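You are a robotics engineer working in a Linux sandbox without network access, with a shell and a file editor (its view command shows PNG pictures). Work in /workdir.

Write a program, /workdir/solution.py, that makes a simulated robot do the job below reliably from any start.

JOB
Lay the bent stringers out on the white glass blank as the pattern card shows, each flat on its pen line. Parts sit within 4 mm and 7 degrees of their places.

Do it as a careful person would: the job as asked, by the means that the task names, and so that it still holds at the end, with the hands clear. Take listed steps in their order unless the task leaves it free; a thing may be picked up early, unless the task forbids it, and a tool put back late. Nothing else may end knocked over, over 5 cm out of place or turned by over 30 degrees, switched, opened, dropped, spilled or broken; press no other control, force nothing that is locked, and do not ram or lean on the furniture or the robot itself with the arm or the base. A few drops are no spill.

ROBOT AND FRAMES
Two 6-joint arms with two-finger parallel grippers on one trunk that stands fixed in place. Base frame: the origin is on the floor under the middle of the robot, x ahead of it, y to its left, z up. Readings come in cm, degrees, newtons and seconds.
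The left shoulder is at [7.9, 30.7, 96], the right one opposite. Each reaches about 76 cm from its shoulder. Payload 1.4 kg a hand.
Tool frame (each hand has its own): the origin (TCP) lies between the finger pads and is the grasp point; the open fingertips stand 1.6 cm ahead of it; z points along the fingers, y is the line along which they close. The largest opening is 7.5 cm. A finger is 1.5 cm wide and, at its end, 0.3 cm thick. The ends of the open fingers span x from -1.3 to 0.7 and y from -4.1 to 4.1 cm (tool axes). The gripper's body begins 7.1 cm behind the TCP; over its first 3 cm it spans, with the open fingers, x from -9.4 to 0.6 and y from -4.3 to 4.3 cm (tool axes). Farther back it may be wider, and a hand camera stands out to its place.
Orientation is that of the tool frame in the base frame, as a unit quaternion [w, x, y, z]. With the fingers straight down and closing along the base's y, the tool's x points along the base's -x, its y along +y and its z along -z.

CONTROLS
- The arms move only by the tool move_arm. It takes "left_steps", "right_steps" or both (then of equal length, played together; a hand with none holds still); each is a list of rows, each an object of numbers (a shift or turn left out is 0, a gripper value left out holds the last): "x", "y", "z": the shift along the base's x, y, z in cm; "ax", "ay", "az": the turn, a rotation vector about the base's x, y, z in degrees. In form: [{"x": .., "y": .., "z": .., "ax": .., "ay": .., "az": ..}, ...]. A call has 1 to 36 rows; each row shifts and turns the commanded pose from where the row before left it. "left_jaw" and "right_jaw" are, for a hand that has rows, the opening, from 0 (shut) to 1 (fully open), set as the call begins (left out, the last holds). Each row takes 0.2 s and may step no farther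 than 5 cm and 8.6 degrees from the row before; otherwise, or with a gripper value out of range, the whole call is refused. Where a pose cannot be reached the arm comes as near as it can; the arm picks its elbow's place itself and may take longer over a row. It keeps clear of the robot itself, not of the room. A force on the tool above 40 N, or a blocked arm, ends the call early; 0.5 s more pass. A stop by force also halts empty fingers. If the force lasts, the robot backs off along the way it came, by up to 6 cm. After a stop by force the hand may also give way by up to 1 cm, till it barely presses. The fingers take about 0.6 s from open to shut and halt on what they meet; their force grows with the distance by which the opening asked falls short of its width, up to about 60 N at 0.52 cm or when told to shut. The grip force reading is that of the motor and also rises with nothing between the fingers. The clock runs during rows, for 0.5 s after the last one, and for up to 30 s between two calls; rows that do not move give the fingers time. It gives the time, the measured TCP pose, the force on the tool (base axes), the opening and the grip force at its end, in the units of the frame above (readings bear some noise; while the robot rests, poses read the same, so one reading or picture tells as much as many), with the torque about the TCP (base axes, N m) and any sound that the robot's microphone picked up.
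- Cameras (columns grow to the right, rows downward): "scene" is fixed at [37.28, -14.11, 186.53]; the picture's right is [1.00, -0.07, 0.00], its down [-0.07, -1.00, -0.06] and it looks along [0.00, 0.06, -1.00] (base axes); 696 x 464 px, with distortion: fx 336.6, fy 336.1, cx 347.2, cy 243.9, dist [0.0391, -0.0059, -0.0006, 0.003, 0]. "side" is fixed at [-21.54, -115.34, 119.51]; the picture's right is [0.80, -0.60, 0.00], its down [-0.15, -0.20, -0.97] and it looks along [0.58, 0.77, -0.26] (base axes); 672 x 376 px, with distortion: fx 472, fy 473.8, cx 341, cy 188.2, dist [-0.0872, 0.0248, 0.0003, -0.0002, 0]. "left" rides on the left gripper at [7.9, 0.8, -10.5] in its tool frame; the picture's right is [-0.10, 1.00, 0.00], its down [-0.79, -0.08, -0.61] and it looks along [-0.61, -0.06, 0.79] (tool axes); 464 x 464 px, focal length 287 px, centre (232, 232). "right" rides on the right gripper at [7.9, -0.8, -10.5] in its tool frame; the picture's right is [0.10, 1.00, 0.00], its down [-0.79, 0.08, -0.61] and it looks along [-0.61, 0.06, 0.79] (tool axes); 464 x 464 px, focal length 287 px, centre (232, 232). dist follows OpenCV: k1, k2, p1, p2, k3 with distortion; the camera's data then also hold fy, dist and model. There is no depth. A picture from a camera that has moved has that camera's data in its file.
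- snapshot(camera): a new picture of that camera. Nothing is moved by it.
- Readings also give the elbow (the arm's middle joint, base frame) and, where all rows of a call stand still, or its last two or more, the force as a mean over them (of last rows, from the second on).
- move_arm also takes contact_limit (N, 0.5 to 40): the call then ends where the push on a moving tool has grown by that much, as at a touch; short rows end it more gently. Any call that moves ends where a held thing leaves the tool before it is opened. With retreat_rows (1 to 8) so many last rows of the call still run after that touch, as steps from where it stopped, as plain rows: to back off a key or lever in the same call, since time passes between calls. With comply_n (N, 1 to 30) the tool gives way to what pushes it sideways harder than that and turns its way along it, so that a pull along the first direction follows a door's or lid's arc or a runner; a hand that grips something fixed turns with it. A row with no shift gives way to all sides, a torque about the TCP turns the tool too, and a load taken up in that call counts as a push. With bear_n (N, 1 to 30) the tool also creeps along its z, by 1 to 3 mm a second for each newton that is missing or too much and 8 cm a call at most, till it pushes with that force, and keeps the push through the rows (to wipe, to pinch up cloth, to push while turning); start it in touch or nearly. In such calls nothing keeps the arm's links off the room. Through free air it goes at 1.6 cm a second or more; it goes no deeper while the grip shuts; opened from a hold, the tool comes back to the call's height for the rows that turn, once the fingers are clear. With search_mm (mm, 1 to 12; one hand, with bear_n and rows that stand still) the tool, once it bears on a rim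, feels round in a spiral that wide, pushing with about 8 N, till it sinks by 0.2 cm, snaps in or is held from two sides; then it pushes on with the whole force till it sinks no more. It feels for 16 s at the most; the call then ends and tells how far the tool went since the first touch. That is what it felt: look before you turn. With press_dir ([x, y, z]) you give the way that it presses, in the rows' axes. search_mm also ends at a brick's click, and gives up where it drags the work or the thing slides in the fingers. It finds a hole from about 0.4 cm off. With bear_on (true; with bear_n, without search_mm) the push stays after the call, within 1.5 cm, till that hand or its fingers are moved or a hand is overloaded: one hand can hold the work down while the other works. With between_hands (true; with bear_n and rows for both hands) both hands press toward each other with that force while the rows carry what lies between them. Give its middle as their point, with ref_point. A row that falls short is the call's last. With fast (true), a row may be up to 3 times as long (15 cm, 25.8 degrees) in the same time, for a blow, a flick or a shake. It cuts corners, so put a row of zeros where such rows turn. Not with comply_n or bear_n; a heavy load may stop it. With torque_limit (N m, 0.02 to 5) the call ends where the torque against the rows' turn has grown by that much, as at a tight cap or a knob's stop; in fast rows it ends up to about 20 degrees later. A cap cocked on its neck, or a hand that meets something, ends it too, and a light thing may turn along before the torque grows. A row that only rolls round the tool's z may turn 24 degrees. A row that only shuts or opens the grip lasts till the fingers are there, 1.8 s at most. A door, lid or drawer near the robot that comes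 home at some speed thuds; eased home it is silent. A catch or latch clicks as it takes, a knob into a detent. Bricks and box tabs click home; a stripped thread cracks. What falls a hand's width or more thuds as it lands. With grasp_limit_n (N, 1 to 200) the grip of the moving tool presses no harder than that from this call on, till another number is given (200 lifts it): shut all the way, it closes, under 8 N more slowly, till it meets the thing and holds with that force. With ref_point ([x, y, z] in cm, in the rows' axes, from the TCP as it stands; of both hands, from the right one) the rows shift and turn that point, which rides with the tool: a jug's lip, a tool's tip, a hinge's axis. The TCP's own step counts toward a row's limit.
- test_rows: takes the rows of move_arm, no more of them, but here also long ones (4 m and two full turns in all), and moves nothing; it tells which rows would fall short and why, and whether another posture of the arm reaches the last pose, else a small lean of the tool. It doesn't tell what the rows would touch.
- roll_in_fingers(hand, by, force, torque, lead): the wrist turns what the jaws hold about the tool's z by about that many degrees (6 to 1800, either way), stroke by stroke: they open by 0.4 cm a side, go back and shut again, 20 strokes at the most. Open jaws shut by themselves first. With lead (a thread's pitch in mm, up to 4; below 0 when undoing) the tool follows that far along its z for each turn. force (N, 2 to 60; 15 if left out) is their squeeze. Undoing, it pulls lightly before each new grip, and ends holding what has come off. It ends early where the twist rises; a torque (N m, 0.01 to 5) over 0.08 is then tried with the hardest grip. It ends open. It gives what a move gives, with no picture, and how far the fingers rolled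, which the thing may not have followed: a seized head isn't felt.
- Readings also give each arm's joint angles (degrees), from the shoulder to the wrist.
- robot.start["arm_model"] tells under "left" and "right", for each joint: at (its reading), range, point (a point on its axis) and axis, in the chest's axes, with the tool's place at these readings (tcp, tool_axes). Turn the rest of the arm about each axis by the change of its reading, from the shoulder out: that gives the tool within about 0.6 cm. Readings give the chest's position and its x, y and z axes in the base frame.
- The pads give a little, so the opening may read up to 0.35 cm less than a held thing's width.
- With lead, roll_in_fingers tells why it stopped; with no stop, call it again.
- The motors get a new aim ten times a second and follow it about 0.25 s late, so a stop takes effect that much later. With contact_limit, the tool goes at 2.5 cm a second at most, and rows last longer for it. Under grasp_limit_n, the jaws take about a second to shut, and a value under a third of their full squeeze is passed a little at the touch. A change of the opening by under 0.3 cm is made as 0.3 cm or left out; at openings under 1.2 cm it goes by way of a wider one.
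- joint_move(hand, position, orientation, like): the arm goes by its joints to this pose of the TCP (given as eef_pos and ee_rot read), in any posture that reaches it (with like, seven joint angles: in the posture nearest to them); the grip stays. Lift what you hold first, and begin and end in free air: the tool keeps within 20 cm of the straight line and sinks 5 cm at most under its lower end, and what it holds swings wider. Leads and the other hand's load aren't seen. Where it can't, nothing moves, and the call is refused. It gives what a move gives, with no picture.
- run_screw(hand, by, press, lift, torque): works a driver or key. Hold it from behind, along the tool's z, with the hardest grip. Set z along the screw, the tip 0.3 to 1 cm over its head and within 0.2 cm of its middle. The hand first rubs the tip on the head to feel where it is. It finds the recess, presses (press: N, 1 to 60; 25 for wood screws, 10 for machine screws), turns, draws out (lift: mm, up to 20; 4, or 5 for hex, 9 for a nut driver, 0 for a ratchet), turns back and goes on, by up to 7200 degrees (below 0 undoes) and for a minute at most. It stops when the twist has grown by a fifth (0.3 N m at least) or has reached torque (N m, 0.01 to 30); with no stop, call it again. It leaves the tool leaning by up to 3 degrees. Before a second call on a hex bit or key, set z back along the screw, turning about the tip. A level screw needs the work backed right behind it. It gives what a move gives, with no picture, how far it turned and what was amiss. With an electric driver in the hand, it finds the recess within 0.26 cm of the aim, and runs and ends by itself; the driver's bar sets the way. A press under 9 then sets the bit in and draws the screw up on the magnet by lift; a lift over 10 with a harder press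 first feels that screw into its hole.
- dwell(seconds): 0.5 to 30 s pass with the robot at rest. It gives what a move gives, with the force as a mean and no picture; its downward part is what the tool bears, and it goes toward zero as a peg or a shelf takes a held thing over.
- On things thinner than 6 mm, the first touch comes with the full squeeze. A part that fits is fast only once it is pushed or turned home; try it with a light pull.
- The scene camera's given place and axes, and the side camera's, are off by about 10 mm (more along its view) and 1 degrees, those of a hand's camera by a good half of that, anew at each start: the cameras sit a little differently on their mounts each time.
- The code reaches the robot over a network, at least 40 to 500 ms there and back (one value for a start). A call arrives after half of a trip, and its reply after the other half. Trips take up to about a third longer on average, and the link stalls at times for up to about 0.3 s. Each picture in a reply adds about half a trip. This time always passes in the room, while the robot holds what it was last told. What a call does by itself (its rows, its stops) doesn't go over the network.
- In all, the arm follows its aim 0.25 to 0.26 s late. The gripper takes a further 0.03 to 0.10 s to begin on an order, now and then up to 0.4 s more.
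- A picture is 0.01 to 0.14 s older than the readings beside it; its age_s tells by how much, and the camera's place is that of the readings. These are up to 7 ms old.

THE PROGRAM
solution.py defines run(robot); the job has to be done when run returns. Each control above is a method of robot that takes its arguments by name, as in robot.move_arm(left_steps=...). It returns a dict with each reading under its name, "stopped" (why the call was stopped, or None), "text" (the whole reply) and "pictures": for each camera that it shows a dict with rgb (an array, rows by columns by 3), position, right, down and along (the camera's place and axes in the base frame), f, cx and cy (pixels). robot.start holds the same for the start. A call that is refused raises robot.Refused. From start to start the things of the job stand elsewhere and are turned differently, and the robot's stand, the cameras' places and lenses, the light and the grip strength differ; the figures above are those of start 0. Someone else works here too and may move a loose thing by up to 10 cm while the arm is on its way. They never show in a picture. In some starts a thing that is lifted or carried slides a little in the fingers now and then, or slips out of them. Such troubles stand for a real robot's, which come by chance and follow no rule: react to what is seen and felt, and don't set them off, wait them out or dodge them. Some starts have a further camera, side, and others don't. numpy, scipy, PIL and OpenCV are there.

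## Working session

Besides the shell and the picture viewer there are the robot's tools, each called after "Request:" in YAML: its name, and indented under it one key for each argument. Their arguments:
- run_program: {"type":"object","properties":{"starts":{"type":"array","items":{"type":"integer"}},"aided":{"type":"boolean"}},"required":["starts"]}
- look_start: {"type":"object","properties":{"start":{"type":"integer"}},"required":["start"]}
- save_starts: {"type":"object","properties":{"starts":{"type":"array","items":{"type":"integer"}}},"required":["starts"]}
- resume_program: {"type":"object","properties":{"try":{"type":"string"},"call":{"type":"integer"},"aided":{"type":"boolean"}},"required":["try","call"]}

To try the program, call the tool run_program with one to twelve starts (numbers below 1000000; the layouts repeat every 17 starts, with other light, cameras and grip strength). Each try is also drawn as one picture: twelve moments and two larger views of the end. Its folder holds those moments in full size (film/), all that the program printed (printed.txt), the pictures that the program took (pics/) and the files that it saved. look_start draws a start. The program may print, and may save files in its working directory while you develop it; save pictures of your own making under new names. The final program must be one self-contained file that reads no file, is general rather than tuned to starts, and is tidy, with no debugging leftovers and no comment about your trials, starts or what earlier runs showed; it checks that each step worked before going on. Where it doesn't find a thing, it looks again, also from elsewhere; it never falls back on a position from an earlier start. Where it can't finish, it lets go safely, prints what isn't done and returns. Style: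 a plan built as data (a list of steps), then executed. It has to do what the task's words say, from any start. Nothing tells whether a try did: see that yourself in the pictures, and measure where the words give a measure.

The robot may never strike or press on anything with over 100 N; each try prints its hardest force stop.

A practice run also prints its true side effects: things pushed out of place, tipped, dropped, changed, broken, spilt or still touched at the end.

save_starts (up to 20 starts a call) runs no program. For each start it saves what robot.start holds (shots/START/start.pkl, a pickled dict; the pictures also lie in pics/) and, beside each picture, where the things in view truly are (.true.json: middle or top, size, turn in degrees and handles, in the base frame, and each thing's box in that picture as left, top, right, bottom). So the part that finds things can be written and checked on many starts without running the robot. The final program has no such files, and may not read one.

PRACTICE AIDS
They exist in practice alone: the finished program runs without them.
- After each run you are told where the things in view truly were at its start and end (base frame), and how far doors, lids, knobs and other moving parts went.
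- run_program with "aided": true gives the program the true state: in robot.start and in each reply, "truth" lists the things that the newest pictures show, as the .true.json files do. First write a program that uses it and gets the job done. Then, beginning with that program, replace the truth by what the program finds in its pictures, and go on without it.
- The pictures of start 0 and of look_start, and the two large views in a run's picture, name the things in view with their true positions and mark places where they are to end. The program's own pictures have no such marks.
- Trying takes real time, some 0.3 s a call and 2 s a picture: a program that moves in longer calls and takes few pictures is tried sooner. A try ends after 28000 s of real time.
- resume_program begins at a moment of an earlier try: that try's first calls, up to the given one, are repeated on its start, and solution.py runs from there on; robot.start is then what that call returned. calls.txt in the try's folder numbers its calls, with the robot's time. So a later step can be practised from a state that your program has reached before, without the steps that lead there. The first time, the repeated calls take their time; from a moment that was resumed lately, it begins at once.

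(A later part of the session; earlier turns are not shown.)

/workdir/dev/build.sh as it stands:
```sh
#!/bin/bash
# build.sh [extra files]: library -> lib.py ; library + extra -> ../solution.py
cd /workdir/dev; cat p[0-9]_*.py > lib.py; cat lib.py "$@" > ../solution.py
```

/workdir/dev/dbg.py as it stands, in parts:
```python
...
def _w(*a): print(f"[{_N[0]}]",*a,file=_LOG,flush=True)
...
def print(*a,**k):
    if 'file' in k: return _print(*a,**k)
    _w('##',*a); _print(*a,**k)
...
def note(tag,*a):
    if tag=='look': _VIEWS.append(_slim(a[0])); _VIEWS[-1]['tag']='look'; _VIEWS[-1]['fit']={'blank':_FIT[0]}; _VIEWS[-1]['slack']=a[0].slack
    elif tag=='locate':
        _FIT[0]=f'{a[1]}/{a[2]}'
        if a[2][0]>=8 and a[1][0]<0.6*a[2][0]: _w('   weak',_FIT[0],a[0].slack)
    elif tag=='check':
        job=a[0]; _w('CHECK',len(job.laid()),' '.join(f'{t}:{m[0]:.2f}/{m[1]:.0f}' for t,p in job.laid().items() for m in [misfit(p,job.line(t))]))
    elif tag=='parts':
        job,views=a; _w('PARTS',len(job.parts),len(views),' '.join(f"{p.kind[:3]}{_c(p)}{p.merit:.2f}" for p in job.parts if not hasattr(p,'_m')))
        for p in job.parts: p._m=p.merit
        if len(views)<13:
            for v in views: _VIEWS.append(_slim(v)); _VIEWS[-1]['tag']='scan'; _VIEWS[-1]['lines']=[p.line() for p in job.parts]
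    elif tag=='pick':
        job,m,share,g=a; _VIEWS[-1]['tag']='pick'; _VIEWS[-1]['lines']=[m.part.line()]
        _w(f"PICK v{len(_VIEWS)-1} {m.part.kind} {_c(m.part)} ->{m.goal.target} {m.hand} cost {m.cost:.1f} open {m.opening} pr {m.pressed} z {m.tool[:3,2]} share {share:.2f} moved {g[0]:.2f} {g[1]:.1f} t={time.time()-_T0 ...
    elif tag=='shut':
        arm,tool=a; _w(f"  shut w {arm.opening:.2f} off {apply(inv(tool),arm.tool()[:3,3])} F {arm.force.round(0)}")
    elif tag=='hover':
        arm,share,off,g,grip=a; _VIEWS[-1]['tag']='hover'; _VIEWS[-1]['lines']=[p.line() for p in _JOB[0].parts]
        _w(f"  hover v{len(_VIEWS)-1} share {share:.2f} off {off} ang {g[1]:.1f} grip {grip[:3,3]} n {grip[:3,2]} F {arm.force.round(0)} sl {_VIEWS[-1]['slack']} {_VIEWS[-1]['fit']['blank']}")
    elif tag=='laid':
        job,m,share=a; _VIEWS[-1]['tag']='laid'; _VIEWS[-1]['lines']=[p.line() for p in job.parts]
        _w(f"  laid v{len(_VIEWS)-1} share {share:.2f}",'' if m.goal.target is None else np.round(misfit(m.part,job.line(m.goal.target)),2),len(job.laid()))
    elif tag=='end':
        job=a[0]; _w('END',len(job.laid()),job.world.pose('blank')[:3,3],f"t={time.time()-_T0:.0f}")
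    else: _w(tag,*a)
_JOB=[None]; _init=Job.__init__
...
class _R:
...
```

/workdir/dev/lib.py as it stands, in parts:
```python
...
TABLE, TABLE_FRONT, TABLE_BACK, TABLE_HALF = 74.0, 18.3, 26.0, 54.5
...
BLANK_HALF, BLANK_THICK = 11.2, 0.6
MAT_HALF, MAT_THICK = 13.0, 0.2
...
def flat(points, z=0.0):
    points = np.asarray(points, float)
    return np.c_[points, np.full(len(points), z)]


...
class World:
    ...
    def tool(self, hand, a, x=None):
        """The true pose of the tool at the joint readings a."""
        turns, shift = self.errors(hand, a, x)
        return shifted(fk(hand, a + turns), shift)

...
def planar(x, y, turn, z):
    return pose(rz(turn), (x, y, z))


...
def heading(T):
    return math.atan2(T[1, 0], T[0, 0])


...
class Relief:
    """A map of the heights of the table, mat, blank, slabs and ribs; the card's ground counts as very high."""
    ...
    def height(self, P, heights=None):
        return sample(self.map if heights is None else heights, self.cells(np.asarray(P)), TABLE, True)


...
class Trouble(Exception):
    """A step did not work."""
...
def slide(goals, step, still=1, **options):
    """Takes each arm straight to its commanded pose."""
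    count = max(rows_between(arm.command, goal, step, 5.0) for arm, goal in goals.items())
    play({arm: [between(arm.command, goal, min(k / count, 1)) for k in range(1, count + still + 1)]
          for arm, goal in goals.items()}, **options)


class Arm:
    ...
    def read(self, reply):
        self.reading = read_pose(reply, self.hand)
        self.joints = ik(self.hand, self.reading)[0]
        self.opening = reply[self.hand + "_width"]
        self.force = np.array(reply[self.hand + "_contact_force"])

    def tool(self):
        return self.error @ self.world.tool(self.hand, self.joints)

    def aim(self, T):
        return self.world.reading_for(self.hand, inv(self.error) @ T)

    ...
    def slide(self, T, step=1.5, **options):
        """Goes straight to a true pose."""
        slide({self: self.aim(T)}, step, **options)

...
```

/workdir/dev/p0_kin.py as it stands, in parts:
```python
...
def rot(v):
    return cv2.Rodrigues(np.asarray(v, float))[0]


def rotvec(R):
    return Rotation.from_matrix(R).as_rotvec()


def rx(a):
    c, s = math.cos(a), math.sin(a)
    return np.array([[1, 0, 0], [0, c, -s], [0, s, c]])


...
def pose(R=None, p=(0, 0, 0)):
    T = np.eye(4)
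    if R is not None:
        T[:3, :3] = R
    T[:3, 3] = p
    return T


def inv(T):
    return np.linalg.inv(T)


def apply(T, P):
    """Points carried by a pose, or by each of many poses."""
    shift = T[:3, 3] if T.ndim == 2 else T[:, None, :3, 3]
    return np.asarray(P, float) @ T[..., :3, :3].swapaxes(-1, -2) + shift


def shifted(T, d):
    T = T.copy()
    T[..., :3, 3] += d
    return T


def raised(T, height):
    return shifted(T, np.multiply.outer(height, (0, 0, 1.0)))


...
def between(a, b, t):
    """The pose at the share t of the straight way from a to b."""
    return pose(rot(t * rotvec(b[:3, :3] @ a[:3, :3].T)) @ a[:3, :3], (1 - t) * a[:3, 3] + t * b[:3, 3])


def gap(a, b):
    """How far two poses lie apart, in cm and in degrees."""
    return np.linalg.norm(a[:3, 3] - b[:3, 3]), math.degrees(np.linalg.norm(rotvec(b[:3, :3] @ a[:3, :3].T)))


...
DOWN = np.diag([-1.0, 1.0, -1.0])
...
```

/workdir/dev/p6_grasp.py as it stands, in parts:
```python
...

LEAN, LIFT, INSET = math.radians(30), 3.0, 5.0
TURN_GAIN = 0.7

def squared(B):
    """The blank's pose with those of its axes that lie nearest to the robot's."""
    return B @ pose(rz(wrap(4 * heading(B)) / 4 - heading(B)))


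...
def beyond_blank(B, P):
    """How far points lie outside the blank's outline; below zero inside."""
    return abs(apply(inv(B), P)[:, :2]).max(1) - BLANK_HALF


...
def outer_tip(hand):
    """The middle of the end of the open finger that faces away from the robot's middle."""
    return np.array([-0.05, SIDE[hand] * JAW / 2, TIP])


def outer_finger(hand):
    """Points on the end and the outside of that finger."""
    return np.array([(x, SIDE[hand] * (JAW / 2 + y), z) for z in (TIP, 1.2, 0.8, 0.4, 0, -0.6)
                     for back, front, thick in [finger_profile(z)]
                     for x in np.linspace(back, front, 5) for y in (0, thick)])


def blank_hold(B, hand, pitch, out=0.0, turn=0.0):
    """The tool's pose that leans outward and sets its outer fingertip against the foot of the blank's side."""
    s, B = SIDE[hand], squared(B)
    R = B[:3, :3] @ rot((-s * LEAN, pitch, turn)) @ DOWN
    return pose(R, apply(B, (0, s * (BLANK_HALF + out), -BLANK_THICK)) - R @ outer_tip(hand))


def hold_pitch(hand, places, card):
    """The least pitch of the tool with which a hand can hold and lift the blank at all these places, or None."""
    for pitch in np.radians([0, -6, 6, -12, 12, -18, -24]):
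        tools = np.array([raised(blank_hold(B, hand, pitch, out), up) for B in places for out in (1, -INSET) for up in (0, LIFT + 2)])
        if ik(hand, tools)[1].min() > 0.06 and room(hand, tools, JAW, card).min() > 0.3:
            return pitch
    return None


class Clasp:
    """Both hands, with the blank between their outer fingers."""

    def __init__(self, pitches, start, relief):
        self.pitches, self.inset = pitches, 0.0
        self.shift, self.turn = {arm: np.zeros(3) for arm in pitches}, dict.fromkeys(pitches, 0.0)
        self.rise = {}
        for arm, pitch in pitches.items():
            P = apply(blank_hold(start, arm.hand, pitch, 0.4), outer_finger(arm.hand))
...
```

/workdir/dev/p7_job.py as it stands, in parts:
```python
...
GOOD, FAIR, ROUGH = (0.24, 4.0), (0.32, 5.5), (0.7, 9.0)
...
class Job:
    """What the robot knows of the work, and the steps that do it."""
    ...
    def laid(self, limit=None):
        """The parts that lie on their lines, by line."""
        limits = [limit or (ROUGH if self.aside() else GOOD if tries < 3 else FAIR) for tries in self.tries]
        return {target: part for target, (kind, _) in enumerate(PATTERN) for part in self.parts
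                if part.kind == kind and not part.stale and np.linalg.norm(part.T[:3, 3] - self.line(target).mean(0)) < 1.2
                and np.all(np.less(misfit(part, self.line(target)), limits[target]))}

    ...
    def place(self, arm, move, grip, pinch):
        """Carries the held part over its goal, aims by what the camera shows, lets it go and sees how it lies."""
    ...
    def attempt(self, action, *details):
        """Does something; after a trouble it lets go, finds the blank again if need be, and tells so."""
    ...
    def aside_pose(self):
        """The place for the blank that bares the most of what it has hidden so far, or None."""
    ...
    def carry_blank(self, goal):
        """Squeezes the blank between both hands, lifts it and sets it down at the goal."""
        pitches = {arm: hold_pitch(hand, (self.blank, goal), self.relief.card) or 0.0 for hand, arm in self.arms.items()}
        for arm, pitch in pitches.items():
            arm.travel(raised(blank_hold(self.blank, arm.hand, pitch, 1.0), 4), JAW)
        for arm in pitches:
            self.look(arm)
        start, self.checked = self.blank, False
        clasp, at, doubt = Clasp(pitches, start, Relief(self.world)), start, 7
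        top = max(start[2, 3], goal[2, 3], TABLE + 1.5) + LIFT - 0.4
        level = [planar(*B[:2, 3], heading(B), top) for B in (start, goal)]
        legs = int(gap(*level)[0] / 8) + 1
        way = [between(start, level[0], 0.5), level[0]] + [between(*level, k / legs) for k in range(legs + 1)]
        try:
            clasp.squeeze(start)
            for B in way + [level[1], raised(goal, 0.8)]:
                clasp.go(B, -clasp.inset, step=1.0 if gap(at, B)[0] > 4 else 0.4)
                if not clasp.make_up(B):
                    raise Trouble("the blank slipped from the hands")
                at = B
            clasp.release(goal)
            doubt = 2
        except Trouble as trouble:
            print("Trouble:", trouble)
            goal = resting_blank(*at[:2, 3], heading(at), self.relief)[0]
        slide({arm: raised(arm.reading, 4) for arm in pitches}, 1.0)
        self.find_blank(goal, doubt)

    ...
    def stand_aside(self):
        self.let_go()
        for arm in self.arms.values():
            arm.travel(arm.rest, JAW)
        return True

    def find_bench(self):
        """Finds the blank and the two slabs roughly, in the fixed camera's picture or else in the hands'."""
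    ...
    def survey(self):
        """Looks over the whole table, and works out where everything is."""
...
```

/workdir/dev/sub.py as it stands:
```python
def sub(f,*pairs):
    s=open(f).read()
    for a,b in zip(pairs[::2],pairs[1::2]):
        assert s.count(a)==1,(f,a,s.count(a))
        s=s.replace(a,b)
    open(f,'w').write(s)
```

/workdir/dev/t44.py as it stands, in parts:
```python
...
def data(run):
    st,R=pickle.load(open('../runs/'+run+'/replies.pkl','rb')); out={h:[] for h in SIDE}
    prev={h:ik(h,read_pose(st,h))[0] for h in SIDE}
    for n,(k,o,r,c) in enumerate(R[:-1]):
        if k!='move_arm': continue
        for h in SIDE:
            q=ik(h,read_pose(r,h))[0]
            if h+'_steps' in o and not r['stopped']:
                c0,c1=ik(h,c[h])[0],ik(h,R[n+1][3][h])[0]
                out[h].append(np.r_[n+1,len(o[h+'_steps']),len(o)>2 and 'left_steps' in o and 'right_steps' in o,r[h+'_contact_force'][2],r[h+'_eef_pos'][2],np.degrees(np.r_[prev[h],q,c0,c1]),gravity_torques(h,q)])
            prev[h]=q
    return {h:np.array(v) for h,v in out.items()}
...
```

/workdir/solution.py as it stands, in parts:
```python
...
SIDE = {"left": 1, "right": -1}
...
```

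```bash
cd /workdir/runs && head -36 020_start18/debug.txt | cut -c1-220; for r in 018_start9 019_start19 019_start27; do echo == $r; awk '/fetch stringers/{f=1} f&&/PARTS|PICK|find_blank/' $r/debug.txt | cut -c1-200 | head -8; done
```

```text
blank 0.9 0.6 (array([-0.1,  1.1,  0.8]), array([-29.,  -0.,  -0.]), array([-2.,  0.,  2.])) (array([ 0.2, -1.2,  0.7]), array([29., -0.,  0.]), array([-1.,  0.,  2.]))
blank 0.9 0.6 (array([-0.1,  1.1,  0.6]), array([-29.,  -0.,  -0.]), array([-4.,  1.,  2.])) (array([ 0.1, -1.1,  0.6]), array([29., -0.,  0.]), array([-2., -1.,  2.]))
blank 0.9 -0.1 (array([-0.2,  1.1, -0.1]), array([-29.,  -0.,  -0.]), array([-3.,  1.,  4.])) (array([-0. , -1.1,  0. ]), array([30.,  0., -0.]), array([-1., -1.,  4.]))
blank -0.0 -0.1 (array([-0.2,  0.5, -0.1]), array([-29.,   0.,   0.]), array([-5.,  4.,  5.])) (array([-0.1, -0.7, -0. ]), array([29.,  0., -1.]), array([-5., -6.,  6.]))
blank -1.0 -0.1 (array([-0. , -0.3, -0.1]), array([-29.,  -0.,  -0.]), array([-6.,  6.,  6.])) (array([-0.1, -0.4, -0. ]), array([28.,  0., -0.]), array([-0., -8.,  8.]))
blank -2.0 -0.1 (array([-0. , -0.4, -0.1]), array([-27.,  -0.,  -0.]), array([-6., 10.,  8.])) (array([-0.1,  0.4, -0. ]), array([27.,  0.,  0.]), array([-5., -8.,  6.]))
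blank -3.0 -0.1 (array([-0.1, -0.5, -0.2]), array([-25.,  -0.,  -0.]), array([-5., 12., 10.])) (array([-0.2,  0.5, -0. ]), array([25.,  1.,  1.]), array([ -6., -12.,   8.]))
blank -4.0 -0.1 (array([-0. , -0.6, -0.2]), array([-23.,  -0.,  -0.]), array([-6., 15.,  8.])) (array([-0.3,  0.6, -0.1]), array([23.,  1.,  0.]), array([ -5., -15.,   9.]))
blank -5.0 -0.1 (array([-0.1, -0.7, -0.2]), array([-21.,  -0.,  -0.]), array([-6., 17., 11.])) (array([-0.3,  0.7, -0. ]), array([21.,  1.,  0.]), array([ -6., -18.,   7.]))
blank -5.0 0.0 (array([-0.1, -0.6, -1. ]), array([-19.,  -0.,  -0.]), array([ 0., 13., -7.])) (array([ 0.1,  0.8, -0.9]), array([20.,  0.,  0.]), array([ -2., -14.,  -5.]))
blank -5.0 0.0 (array([ 0. , -0.7, -0.2]), array([-19.,  -0.,   0.]), array([-0., 13., -7.])) (array([-0. ,  0.7, -0.5]), array([20.,  0.,  0.]), array([  4., -11.,  -6.]))
blank -5.0 0.0 (array([ 0.1, -0.7, -0.1]), array([-19.,  -0.,   0.]), array([-1., 13., -8.])) (array([-0. ,  0.7,  0. ]), array([20.,  0.,  0.]), array([  9., -11.,  -5.]))
blank -5.0 0.0 (array([ 0.2, -0.7,  0.2]), array([-18.,  -0.,   1.]), array([ 6., 10., -6.])) (array([0.1, 0.5, 0.5]), array([21., -0., -0.]), array([ -8., -18.,  -4.]))
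blank -5.0 0.0 (array([ 0. , -0.6,  0.3]), array([-19.,  -0.,  -0.]), array([-7., 16., -3.])) (array([-0.2,  0.7, -0.2]), array([20.,  0., -1.]), array([ -4., -14.,  -5.]))
blank -5.0 0.0 (array([-0.2, -0.7,  0.2]), array([-19.,   0.,   0.]), array([-5., 14., -2.])) (array([-0.1,  0.7,  0.5]), array([20., -0., -0.]), array([ -3., -14.,  -2.]))
blank -5.0 -0.3 (array([-0.2, -0.7,  0.1]), array([-19.,   0.,   0.]), array([-8., 15.,  6.])) (array([-0.1,  0.6, -0. ]), array([20., -0., -0.]), array([ -1., -12.,   4.]))
blank 0.9 0.1 (array([0.2, 0.5, 0. ]), array([-31.,   1.,   1.]), array([ 5., -3., -0.])) (array([ 0.5, -0.7,  0.1]), array([31., -0., -1.]), array([6., 3., 1.]))
blank 0.9 0.6 (array([-0.4,  0.8,  0.7]), array([-30.,   0.,  -0.]), array([-4.,  1.,  1.])) (array([-0.2, -1. ,  0.8]), array([31.,  0., -1.]), array([-8., -2.,  2.]))
blank 0.9 0.6 (array([0.1, 0.9, 0.6]), array([-30.,   0.,  -0.]), array([-4.,  0.,  1.])) (array([ 0.2, -0.9,  0.7]), array([31., -0., -0.]), array([-8., -1.,  1.]))
blank 0.9 -0.1 (array([-0.1,  0.9,  0.1]), array([-30.,   0.,  -0.]), array([-1.,  0.,  1.])) (array([ 0. , -0.9,  0.1]), array([30.,  0., -0.]), array([ 4., -0.,  7.]))
blank -0.0 -0.1 (array([-0.1,  0.4, -0.1]), array([-30.,   0.,  -0.]), array([-5.,  2.,  4.])) (array([ 0. , -0.7,  0.1]), array([30.,  0.,  0.]), array([ 3., -5.,  9.]))
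blank -1.0 -0.1 (array([-0. , -0.2, -0.1]), array([-29.,   0.,   0.]), array([-6.,  6.,  6.])) (array([-0. , -0.1,  0.1]), array([28., -0.,  0.]), array([-1., -5.,  6.]))
blank -2.0 -0.1 (array([-0. , -0.3, -0.1]), array([-27.,  -0.,  -0.]), array([-4., 10.,  8.])) (array([-0. ,  0.4,  0.1]), array([27., -0.,  1.]), array([-4., -9.,  8.]))
blank -3.0 -0.1 (array([-0. , -0.4, -0.1]), array([-25.,   0.,  -0.]), array([-6., 13., 10.])) (array([-0.1,  0.5,  0. ]), array([25.,  0.,  0.]), array([ -6., -12.,  10.]))
blank -4.0 -0.1 (array([-0.1, -0.5, -0.1]), array([-23.,  -0.,  -0.]), array([-5., 15.,  9.])) (array([-0.1,  0.6,  0.1]), array([23., -0.,  0.]), array([  9., -12.,   9.]))
blank -5.0 -0.1 (array([-0. , -0.6, -0.1]), array([-20.,   0.,  -0.]), array([-7., 18., 11.])) (array([-0.2,  0.7,  0. ]), array([21.,  0.,  0.]), array([ -6., -16.,   7.]))
blank -5.0 0.0 (array([-0.1, -0.6, -1.1]), array([-20.,   0.,  -0.]), array([-2., 13., -7.])) (array([ 0. ,  0.7, -0.9]), array([20., -0.,  1.]), array([  2., -13.,  -6.]))
blank -5.0 0.0 (array([-0.1, -0.5, -0. ]), array([-20.,   0.,   0.]), array([ 4., 11., -5.])) (array([-0.1,  0.7, -0.3]), array([20., -0.,  1.]), array([  2., -12.,  -7.]))
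blank -5.0 0.0 (array([ 0.2, -0.6,  0.2]), array([-20.,  -0.,   0.]), array([-6., 15., -5.])) (array([ 0. ,  0.6, -0. ]), array([20., -1.,  1.]), array([  8., -11.,  -6.]))
blank -5.0 0.0 (array([-0.2, -0.6, -0.1]), array([-18.,   1.,   1.]), array([ 5., 10., -6.])) (array([0.2, 0.5, 0.6]), array([21., -1.,  0.]), array([ -8., -17.,  -3.]))
blank -5.0 0.0 (array([ 1. , -0.7,  0.2]), array([-20.,  -1.,  -1.]), array([-8., 15., -2.])) (array([-0.9,  0.4, -0.2]), array([20.,  1., -1.]), array([ 9., -8., -5.]))
blank -5.0 0.0 (array([-0.5, -0.6,  0.3]), array([-19.,   0.,   0.]), array([ 0., 12., -0.])) (array([0.1, 0.6, 0.4]), array([20.,  0., -0.]), array([ -8., -14.,  -2.]))
blank -5.0 -0.3 (array([-0.4, -0.6, -0.1]), array([-19.,   1.,   1.]), array([-7., 15.,  5.])) (array([0. , 0.6, 0.1]), array([20., -0., -0.]), array([ -6., -13.,   4.]))
blank 0.9 0.1 (array([-0.1,  0.5,  0. ]), array([-31.,   1.,   1.]), array([ 5., -3., -0.])) (array([ 0.5, -0.6,  0.2]), array([31., -0., -1.]), array([0., 2., 2.]))
blank 0.9 0.6 (array([-0.4,  0.9,  0.6]), array([-30.,   0.,   0.]), array([-5.,  0.,  2.])) (array([-0.1, -1.3,  0.4]), array([31.,  0.,  0.]), array([ 5.,  0., -1.]))
blank 0.9 0.6 (array([-0.2,  0.9,  0.7]), array([-30.,   0.,   0.]), array([-4.,  1.,  2.])) (array([ 0.4, -1. ,  0.7]), array([31., -0.,  0.]), array([-2., -1.,  0.]))
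== 018_start9
[534] find_blank [39.1   9.71 76.3 ] 0.7101689957294214
[534] PARTS 14 6 
[551] PARTS 15 8 bla[ 36.7 -12.   74.4]1.00
[554] PICK v106 black [ 36.8 -12.   74.4] ->6 left cost 0.4 open 1.7 pr True z [ 0.02  0.01 -1.  ] share 0.98 moved 0.05 0.9 t=963
[574] PICK v110 red [ 52.1 -16.2  74.3] ->5 right cost 1.3 open 1.7 pr True z [ 0.27 -0.16 -0.95] share 0.97 moved 0.03 0.2 t=986
[601] find_blank [39.19  9.76 76.45] 0.7237135106314276
[601] PARTS 15 6 red[31.5  2.7 76.6]1.00
[603] PICK v118 red [31.5  2.6 76.6] ->5 left cost 0.3 open 1.7 pr True z [-0.   -0.05 -1.  ] share 0.97 moved 0.04 0.4 t=1039
== 019_start19
[618] find_blank [ 40.9  -23.78  76.3 ] 0.6657233684934778
[618] PARTS 13 6 red[42.7 -8.3 74.3]1.00
[635] PARTS 15 8 bla[42.4 -1.7 74.2]1.00 red[ 33.2 -17.   76.2]0.55
[644] PARTS 14 4 
[646] PICK v119 red [42.7 -8.5 74.3] ->1 right cost 0.3 open 1.7 pr True z [ 0. -0. -1.] share 0.97 moved 0.11 0.4 t=1234
[665] PICK v123 black [42.4 -1.8 74.2] ->6 right cost 0.5 open 1.7 pr True z [-0.   -0.01 -1.  ] share 0.98 moved 0.04 0.1 t=1254
[691] find_blank [ 40.78 -23.79  76.38] 0.6612760599699828
[691] PARTS 14 6 bla[ 45.5 -31.2  76.4]1.00
== 019_start27
[446] PARTS 14 6 bla[45.9 -1.2 74.4]0.55
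[448] PICK v87 black [37.8  4.8 74.1] ->6 right cost 0.3 open 1.7 pr True z [ 0.01 -0.01 -1.  ] share 0.97 moved 0.05 0.2 t=795
[470] PICK v91 black [46.   0.6 74.3] ->0 right cost 0.8 open 1.7 pr True z [ 0.23  0.01 -0.97] share 0.34 moved 0.49 1.5 t=821
[479] PARTS 13 4 bla[45.9 -1.1 74.4]0.71
[552] PARTS 15 6 bla[35.6 -4.3 75.1]0.82 bla[45.  -2.8 74.1]0.68 bla[ 39.  -32.2  77.2]0.60 bla[ 36.5 -29.9  77. ]0.56 bla[ 44.2 -26.9  75.1]0.55 bla[43.1 -7.  74.8]0.44 ora[ 44.  -26.2  75.3]0.44 red
[560] PARTS 14 4 bla[37.6 -9.4 75.3]0.78 bla[45.2 -3.8 74.3]0.71 red[36.7 -7.6 75.2]1.00
[568] PARTS 15 4 bla[ 45.2 -23.8  75. ]1.00 bla[ 34.2 -20.6  74.8]0.93 red[ 46.2 -25.9  75. ]1.00
[576] PARTS 16 4 bla[37.6 -9.6 75.1]1.00 red[ 32.  -21.6  74.8]1.00 blu[ 34.7 -14.4  75. ]1.00
```

```bash
cd /workdir/dev && python3 - <<'EOF'
from sub import sub
s=open('p6_grasp.py').read()
s=s[:s.index("class Clasp:")]+'''def low_pose(B, relief):
    """The blank, leaning only sideways, as low as it can be carried there; if it tips, it soon meets the ground."""
    B = planar(*B[:2, 3], heading(squared(B)), 0)
    x, y = np.arange(-BLANK_HALF, BLANK_HALF, 0.4), np.linspace(-BLANK_HALF, BLANK_HALF, 57)
    under = [relief.height(apply(B, flat(list(itertools.product(x, y + dy)))), relief.fixed) for dy in np.arange(-2, 2.1)]
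    ground = np.maximum(np.reshape(under, (-1, len(y))).max(0), TABLE + MAT_THICK)
    needed = ground + LIFT + 0.8 * (ground > TABLE + 0.5) * (abs(y) > 9)
    slope = min(np.linspace(-0.14, 0.14, 29), key=lambda a: (needed - a * y).max() + 2 * abs(a))
    return raised(B, (needed - slope * y).max() + BLANK_THICK) @ pose(rx(slope))


class Clasp:
    """Both hands, with the blank between their outer fingers."""

    def __init__(self, pitches, start, relief):
        self.pitches, self.inset, self.rise = pitches, 0.0, {}
        self.shift, self.turn = ({arm: np.zeros(3) for arm in pitches} for _ in range(2))
        for arm, pitch in pitches.items():
            P = apply(blank_hold(start, arm.hand, pitch, 0.4), outer_finger(arm.hand))
            self.rise[arm] = max(-0.4, (relief.height(P, relief.fixed) - P[:, 2]).max())

    def hold(self, arm, B, out, up, turn=(0, 0, 0)):
        return raised(blank_hold(B, arm.hand, self.pitches[arm], out, turn), up + self.rise[arm])

    def go(self, B, out, up=0.0, step=0.5):
        """Commands the fingertips to so far outside and above their places on the blank at B."""
        slide({arm: arm.aim(shifted(self.hold(arm, B, out, up, self.turn[arm]), self.shift[arm]))
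               for arm in self.pitches}, step, still=2)
        note("blank", self, B, out, up)

    def lacks(self, B, up):
        """What each fingertip lacks of its place."""
        return np.array([apply(self.hold(arm, B, 0, up), outer_tip(arm.hand)) - apply(arm.tool(), outer_tip(arm.hand))
                         for arm in self.pitches])

    def make_up(self, B, up=0.0, shares=(0.7, 0.7, 0.8)):
        """Adds to the commands what the hands lack, except for the squeeze; tells whether they still hold."""
        lacks, across = self.lacks(B, up), squared(B)[:3, 1]
        inward = lacks @ across
        for arm, lack in zip(self.pitches, lacks - np.outer(inward - inward.mean(), across)):
            self.shift[arm] = np.clip(self.shift[arm] + lack * shares, -2, (2, 2, 4))
            turn = rotvec(self.hold(arm, B, 0, up)[:3, :3] @ arm.tool()[:3, :3].T)
            self.turn[arm] = np.clip(self.turn[arm] + 0.7 * turn, -0.2, 0.2)
        return inward[0] - inward[1] < 1.2 * self.inset

    def squeeze(self, B):
        """Closes in on the blank step by step, with the fingertips bearing only lightly on the table."""
        for _ in range(2):
            self.go(B, 0.9, 0.6, 1.0)
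            self.make_up(B, 0.6)
        self.go(B, 0.9, -0.1)
        for self.inset in np.arange(0.0, INSET + 0.1):
            self.go(B, -self.inset, -0.1)
            self.make_up(B, shares=(0.6, 0, 0))
            for arm in self.pitches:
                self.shift[arm][2] += max(0, arm.force[2] - 5) / 20
            if np.ptp([arm.force[1] for arm in self.pitches]) > 38:
                break

    def carry(self, B):
        self.go(B, -self.inset)
        if not self.make_up(B):
            raise Trouble("the blank slipped from the hands")

    def release(self, B):
        """Sets the blank down and takes the fingers off it."""
        self.go(B, -self.inset, -0.3, 0.3)
        for arm in self.pitches:
            self.shift[arm][2], self.turn[arm][:] = 0, 0
        self.go(B, 0.9, 0.1)
'''
open('p6_grasp.py','w').write(s)
sub('p6_grasp.py',"LEAN, LIFT, INSET = math.radians(30), 3.0, 5.0\nTURN_GAIN = 0.7","LEAN, LIFT, INSET = math.radians(30), 0.9, 5.0",
"def blank_hold(B, hand, pitch, out=0.0, turn=0.0):","def blank_hold(B, hand, pitch, out=0.0, turn=(0, 0, 0)):",
"R = B[:3, :3] @ rot((-s * LEAN, pitch, turn)) @ DOWN","R = rot(turn) @ B[:3, :3] @ rot((-s * LEAN, pitch, 0)) @ DOWN",
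"for up in (0, LIFT + 2)])","for up in (0, 4.5)])")
s=open('p7_job.py').read()
a=s.index("        start, self.checked = self.blank, False\n        clasp"); b=s.index("        except Trouble as trouble:\n            print(\"Trouble:\", trouble)\n            goal = resting")
s=s[:a]+'''        start, self.relief, self.checked = squared(self.blank), Relief(self.world), False
        goal = squared(goal)
        shares = np.linspace(0, 1, int(gap(start, goal)[0] / 3) + 2)
        way = [low_pose(between(start, goal, share), self.relief) for share in (0, 0, *shares, 1)]
        clasp, at, doubt = Clasp(pitches, start, self.relief), start, 7
        try:
            clasp.squeeze(start)
            for B in way:
                clasp.carry(B)
                at = B
            clasp.release(goal)
            doubt = 3
'''+s[b:]
open('p7_job.py','w').write(s)
sub('dbg.py',"""    elif tag=='end':""","""    elif tag=='blank':
        k,B,out,up=a; t=''; rb=_JOB[0].robot
        if 'truth' in rb.start and k.inset:
            T=rb.snapshot(camera='scene')['truth']; T=T if isinstance(T,list) else T['things']; x=[t for t in T if 'blank' in t['name']][0]; t=f"TRUE {x['centre']} {x['yaw']} tilt {x['tilt']}"
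        _w('blank',B[:3,3].round(1),f"roll {np.degrees(squared(B)[2,1]):.0f} out {out:.1f}",*[f"| {(-d).round(1)} {np.degrees(rotvec(m.tool()[:3,:3]@k.hold(m,B,0,0)[:3,:3].T)).round(0)} F{m.force.round(0)}" for m,d in zip(k.pitches,k.lacks(B,0))],t)
    elif tag=='end':""")
EOF
grep -n "def squared" -A4 p6_grasp.py; grep -n "find_blank(goal" -B22 p7_job.py
```

```text
155:def squared(B):
156-    """The blank's pose with those of its axes that lie nearest to the robot's."""
157-    return B @ pose(rz(wrap(4 * heading(B)) / 4 - heading(B)))
158-
159-
420-        """Squeezes the blank between both hands, lifts it and sets it down at the goal."""
421-        pitches = {arm: hold_pitch(hand, (self.blank, goal), self.relief.card) or 0.0 for hand, arm in self.arms.items()}
422-        for arm, pitch in pitches.items():
423-            arm.travel(raised(blank_hold(self.blank, arm.hand, pitch, 1.0), 4), JAW)
424-        for arm in pitches:
425-            self.look(arm)
426-        start, self.relief, self.checked = squared(self.blank), Relief(self.world), False
427-        goal = squared(goal)
428-        shares = np.linspace(0, 1, int(gap(start, goal)[0] / 3) + 2)
429-        way = [low_pose(between(start, goal, share), self.relief) for share in (0, 0, *shares, 1)]
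430-        clasp, at, doubt = Clasp(pitches, start, self.relief), start, 7
431-        try:
432-            clasp.squeeze(start)
433-            for B in way:
434-                clasp.carry(B)
435-                at = B
436-            clasp.release(goal)
437-            doubt = 3
438-        except Trouble as trouble:
439-            print("Trouble:", trouble)
440-            goal = resting_blank(*at[:2, 3], heading(at), self.relief)[0]
441-        slide({arm: raised(arm.reading, 4) for arm in pitches}, 1.0)
442:        self.find_blank(goal, doubt)
```

```bash
cd /workdir/dev && python3 - <<'EOF'
from sub import sub
sub('p7_job.py','''        start, self.relief, self.checked = squared(self.blank), Relief(self.world), False
        goal = squared(goal)
''','''        start, self.relief, self.checked = self.blank, Relief(self.world), False
''',"for share in (0, 0, *shares, 1)]","for share in (0, *shares, 1)]")
sub('p6_grasp.py','''    B = planar(*B[:2, 3], heading(squared(B)), 0)
    x, y''','''    B, quarters = planar(*B[:2, 3], heading(squared(B)), 0), inv(squared(B)) @ B
    x, y''',"@ pose(rx(slope))\n","@ pose(rx(slope)) @ quarters\n")
EOF
cat > x_tip.py <<'EOF'

# ---- experiment
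def _run(robot):
    job=Job(robot)
    job.stand_aside(); job.find_bench(); job.survey()
    print(len(job.laid(ROUGH)))
    for k in range(2):
        goal=job.aside_pose()
        print('goal',goal[:3,3],goal[:3,2])
        job.attempt(job.carry_blank,goal); print(job.blank[:3,3],len(job.laid(ROUGH)))
        job.unseen = job.unseen[beyond_blank(job.blank, job.unseen) < 1.5] if k else job.unseen
        job.attempt(job.put_back); print(job.blank[:3,3],len(job.laid(ROUGH)),len(job.laid()))
EOF
./build.sh dbg.py x_tip.py; sed -n 505,508p ../runs/019_start18/calls.txt | cut -c1-150
```

```text
505 1016.7 s move_arm
506 1017.1 s snapshot
507 1041.1 s move_arm
508 1044.3 s move_arm
```

Request:
resume_program:
  try: "019_start18"
  call: 506
  aided: true

```text
start 18: the program crashed; ended at 1018 s after 0 calls; force stops 0; side effects: none; picture: runs/021_start18/film.png
truly, at the start (base frame, cm): white glass blank middle [45.6, -1.1, 74.6], turned 5.0 degrees; long corner stringer middle [53.3, 31.8, 75.4], turned 53.0 degrees; long corner stringer middle [57.1, 12.6, 74.3], turned -3.0 degrees; long corner stringer middle [51.5, 26.0, 75.6], turned 28.0 degrees; long corner stringer middle [56.0, 36.4, 75.8], turned -36.0 degrees; hook stringer middle [43.8, 22.8, 75.8], turned -81.0 degrees; hook stringer middle [51.7, 24.0, 75.8], turned -81.0 degrees; short corner stringer middle [50.1, -43.3, 74.1], turned -171.0 degrees; short corner stringer middle [53.7, -22.9, 75.8], turned -55.0 degrees; square loop stringer middle [59.4, -5.1, 74.6], turned 48.0 degrees; square loop stringer middle [49.6, -19.8, 75.8], turned 86.0 degrees; zigzag stringer middle [47.5, -33.6, 75.8], turned -100.0 degrees; zigzag stringer middle [52.3, -34.4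, 75.8], turned -100.0 degrees; ribbed cooling slab middle [48.5, 30.5, 74.8], turned -81.0 degrees; ribbed cooling slab middle [44.9, -28.1, 74.8], turned -100.0 degrees; pattern card middle [71.6, 1.7, 88.3], turned -91.0 degrees
truly, at the end (base frame, cm): white glass blank middle [45.6, -1.1, 74.6], turned 5.0 degrees; long corner stringer middle [52.0, 6.3, 74.9], turned 6.0 degrees; long corner stringer middle [53.4, -7.3, 74.9], turned -85.0 degrees; long corner stringer middle [38.2, 5.2, 75.1], turned 95.0 degrees; long corner stringer middle [39.4, -8.7, 75.1], turned -175.0 degrees; hook stringer middle [44.8, -2.0, 75.0], turned -85.0 degrees; hook stringer middle [46.3, 0.0, 75.0], turned 95.0 degrees; short corner stringer middle [38.1, -9.9, 75.1], turned -175.0 degrees; short corner stringer middle [36.7, 6.4, 75.1], turned 95.0 degrees; square loop stringer middle [44.9, 7.0, 75.0], turned 95.0 degrees; square loop stringer middle [46.4, -9.1, 75.0], turned -85.0 degrees; zigzag stringer middle [38.4, -1.8, 75.1], turned -175.0 degrees; zigzag stringer middle [52.8, -0.6, 74.9], turned 5.0 degrees; pattern card middle [71.6, 1.7, 88.3], turned -91.0 degrees; ribbed cooling slab middle [44.9, -28.1, 74.8], turned -100.0 degrees; ribbed cooling slab middle [48.5, 30.5, 74.8], turned -81.0 degrees
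Traceback (most recent call last):
  File "solution.py", line 2193, in run
    try: _run(_R(robot))
         ~~~~^^^^^^^^^^^
  File "solution.py", line 2200, in _run
    job=Job(robot)
  File "solution.py", line 2180, in _i
    def _i(self,robot): _JOB[0]=self; _init(self,robot)
                                      ~~~~~^^^^^^^^^^^^
  File "solution.py", line 1622, in __init__
    self.world = World({hand: inv(read_pose(robot.start, hand)) @ View(robot.start["pictures"][hand]).T for hand in SIDE})
                                                                       ~~~~~~~~~~~~~~~~~~~~~~~^^^^^^
KeyError: 'left'

During handling of the above exception, another exception occurred:

Traceback (most recent call last):
  File "solution.py", line 2196, in run
    j=_JOB[0]; pickle.dump(dict(parts=[(p.kind,p.T) for p in j.parts],x=j.world.x,blank=j.world.pose('blank')),open('end.pkl','wb'))
                                                             ^^^^^^^
AttributeError: 'Job' object has no attribute 'parts'
```

```bash
cd /workdir/dev && python3 - <<'EOF'
from sub import sub
sub('dbg.py',"""    try: _run(_R(robot))""","""    for h in SIDE:
        if h not in robot.start['pictures']: robot.start['pictures'][h]=robot.snapshot(camera=h)['pictures'][h]
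    try: _run(_R(robot))""")
EOF
./build.sh dbg.py x_tip.py; wc -l ../solution.py
```

```text
2210 ../solution.py
```

Request:
resume_program:
  try: "019_start18"
  call: 506
  aided: true

```text
start 18: the program ran to its end; ended at 1673 s after 311 calls; force stops 0; side effects: none; picture: runs/022_start18/film.png
truly, at the start (base frame, cm): white glass blank middle [45.6, -1.1, 74.6], turned 5.0 degrees; long corner stringer middle [53.3, 31.8, 75.4], turned 53.0 degrees; long corner stringer middle [57.1, 12.6, 74.3], turned -3.0 degrees; long corner stringer middle [51.5, 26.0, 75.6], turned 28.0 degrees; long corner stringer middle [56.0, 36.4, 75.8], turned -36.0 degrees; hook stringer middle [43.8, 22.8, 75.8], turned -81.0 degrees; hook stringer middle [51.7, 24.0, 75.8], turned -81.0 degrees; short corner stringer middle [50.1, -43.3, 74.1], turned -171.0 degrees; short corner stringer middle [53.7, -22.9, 75.8], turned -55.0 degrees; square loop stringer middle [59.4, -5.1, 74.6], turned 48.0 degrees; square loop stringer middle [49.6, -19.8, 75.8], turned 86.0 degrees; zigzag stringer middle [47.5, -33.6, 75.8], turned -100.0 degrees; zigzag stringer middle [52.3, -34.4, 75.8], turned -100.0 degrees; ribbed cooling slab middle [48.5, 30.5, 74.8], turned -81.0 degrees; ribbed cooling slab middle [44.9, -28.1, 74.8], turned -100.0 degrees; pattern card middle [71.6, 1.7, 88.3], turned -91.0 degrees
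truly, at the end (base frame, cm): white glass blank middle [45.9, -0.8, 74.6], turned 6.0 degrees; long corner stringer middle [52.1, 6.6, 74.9], turned 6.0 degrees; long corner stringer middle [53.7, -6.9, 74.9], turned -84.0 degrees; long corner stringer middle [38.4, 5.4, 75.1], turned 95.0 degrees; long corner stringer middle [39.7, -8.4, 75.1], turned -174.0 degrees; hook stringer middle [45.0, -1.7, 75.0], turned -84.0 degrees; hook stringer middle [46.5, 0.2, 75.0], turned 96.0 degrees; short corner stringer middle [38.4, -9.6, 75.1], turned -175.0 degrees; short corner stringer middle [36.8, 6.6, 75.1], turned 95.0 degrees; square loop stringer middle [45.0, 7.2, 75.0], turned 95.0 degrees; square loop stringer middle [46.7, -8.8, 75.0], turned -84.0 degrees; zigzag stringer middle [38.6, -1.4, 75.1], turned -175.0 degrees; zigzag stringer middle [53.0, -0.1, 74.9], turned 6.0 degrees; ribbed cooling slab middle [44.9, -28.1, 74.8], turned -100.0 degrees; pattern card middle [71.6, 1.7, 88.3], turned -91.0 degrees; ribbed cooling slab middle [48.5, 30.5, 74.8], turned -81.0 degrees
12
goal [ 38.14 -26.65  76.3 ] [0. 0. 1.]
[ 37.65 -26.34  76.42] 12
[45.52 -1.2  74.97] 12 12
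goal [ 38.14 -25.15  76.3 ] [0. 0. 1.]
[ 37.73 -25.05  76.45] 12
[45.83 -0.87 74.96] 12 10
```

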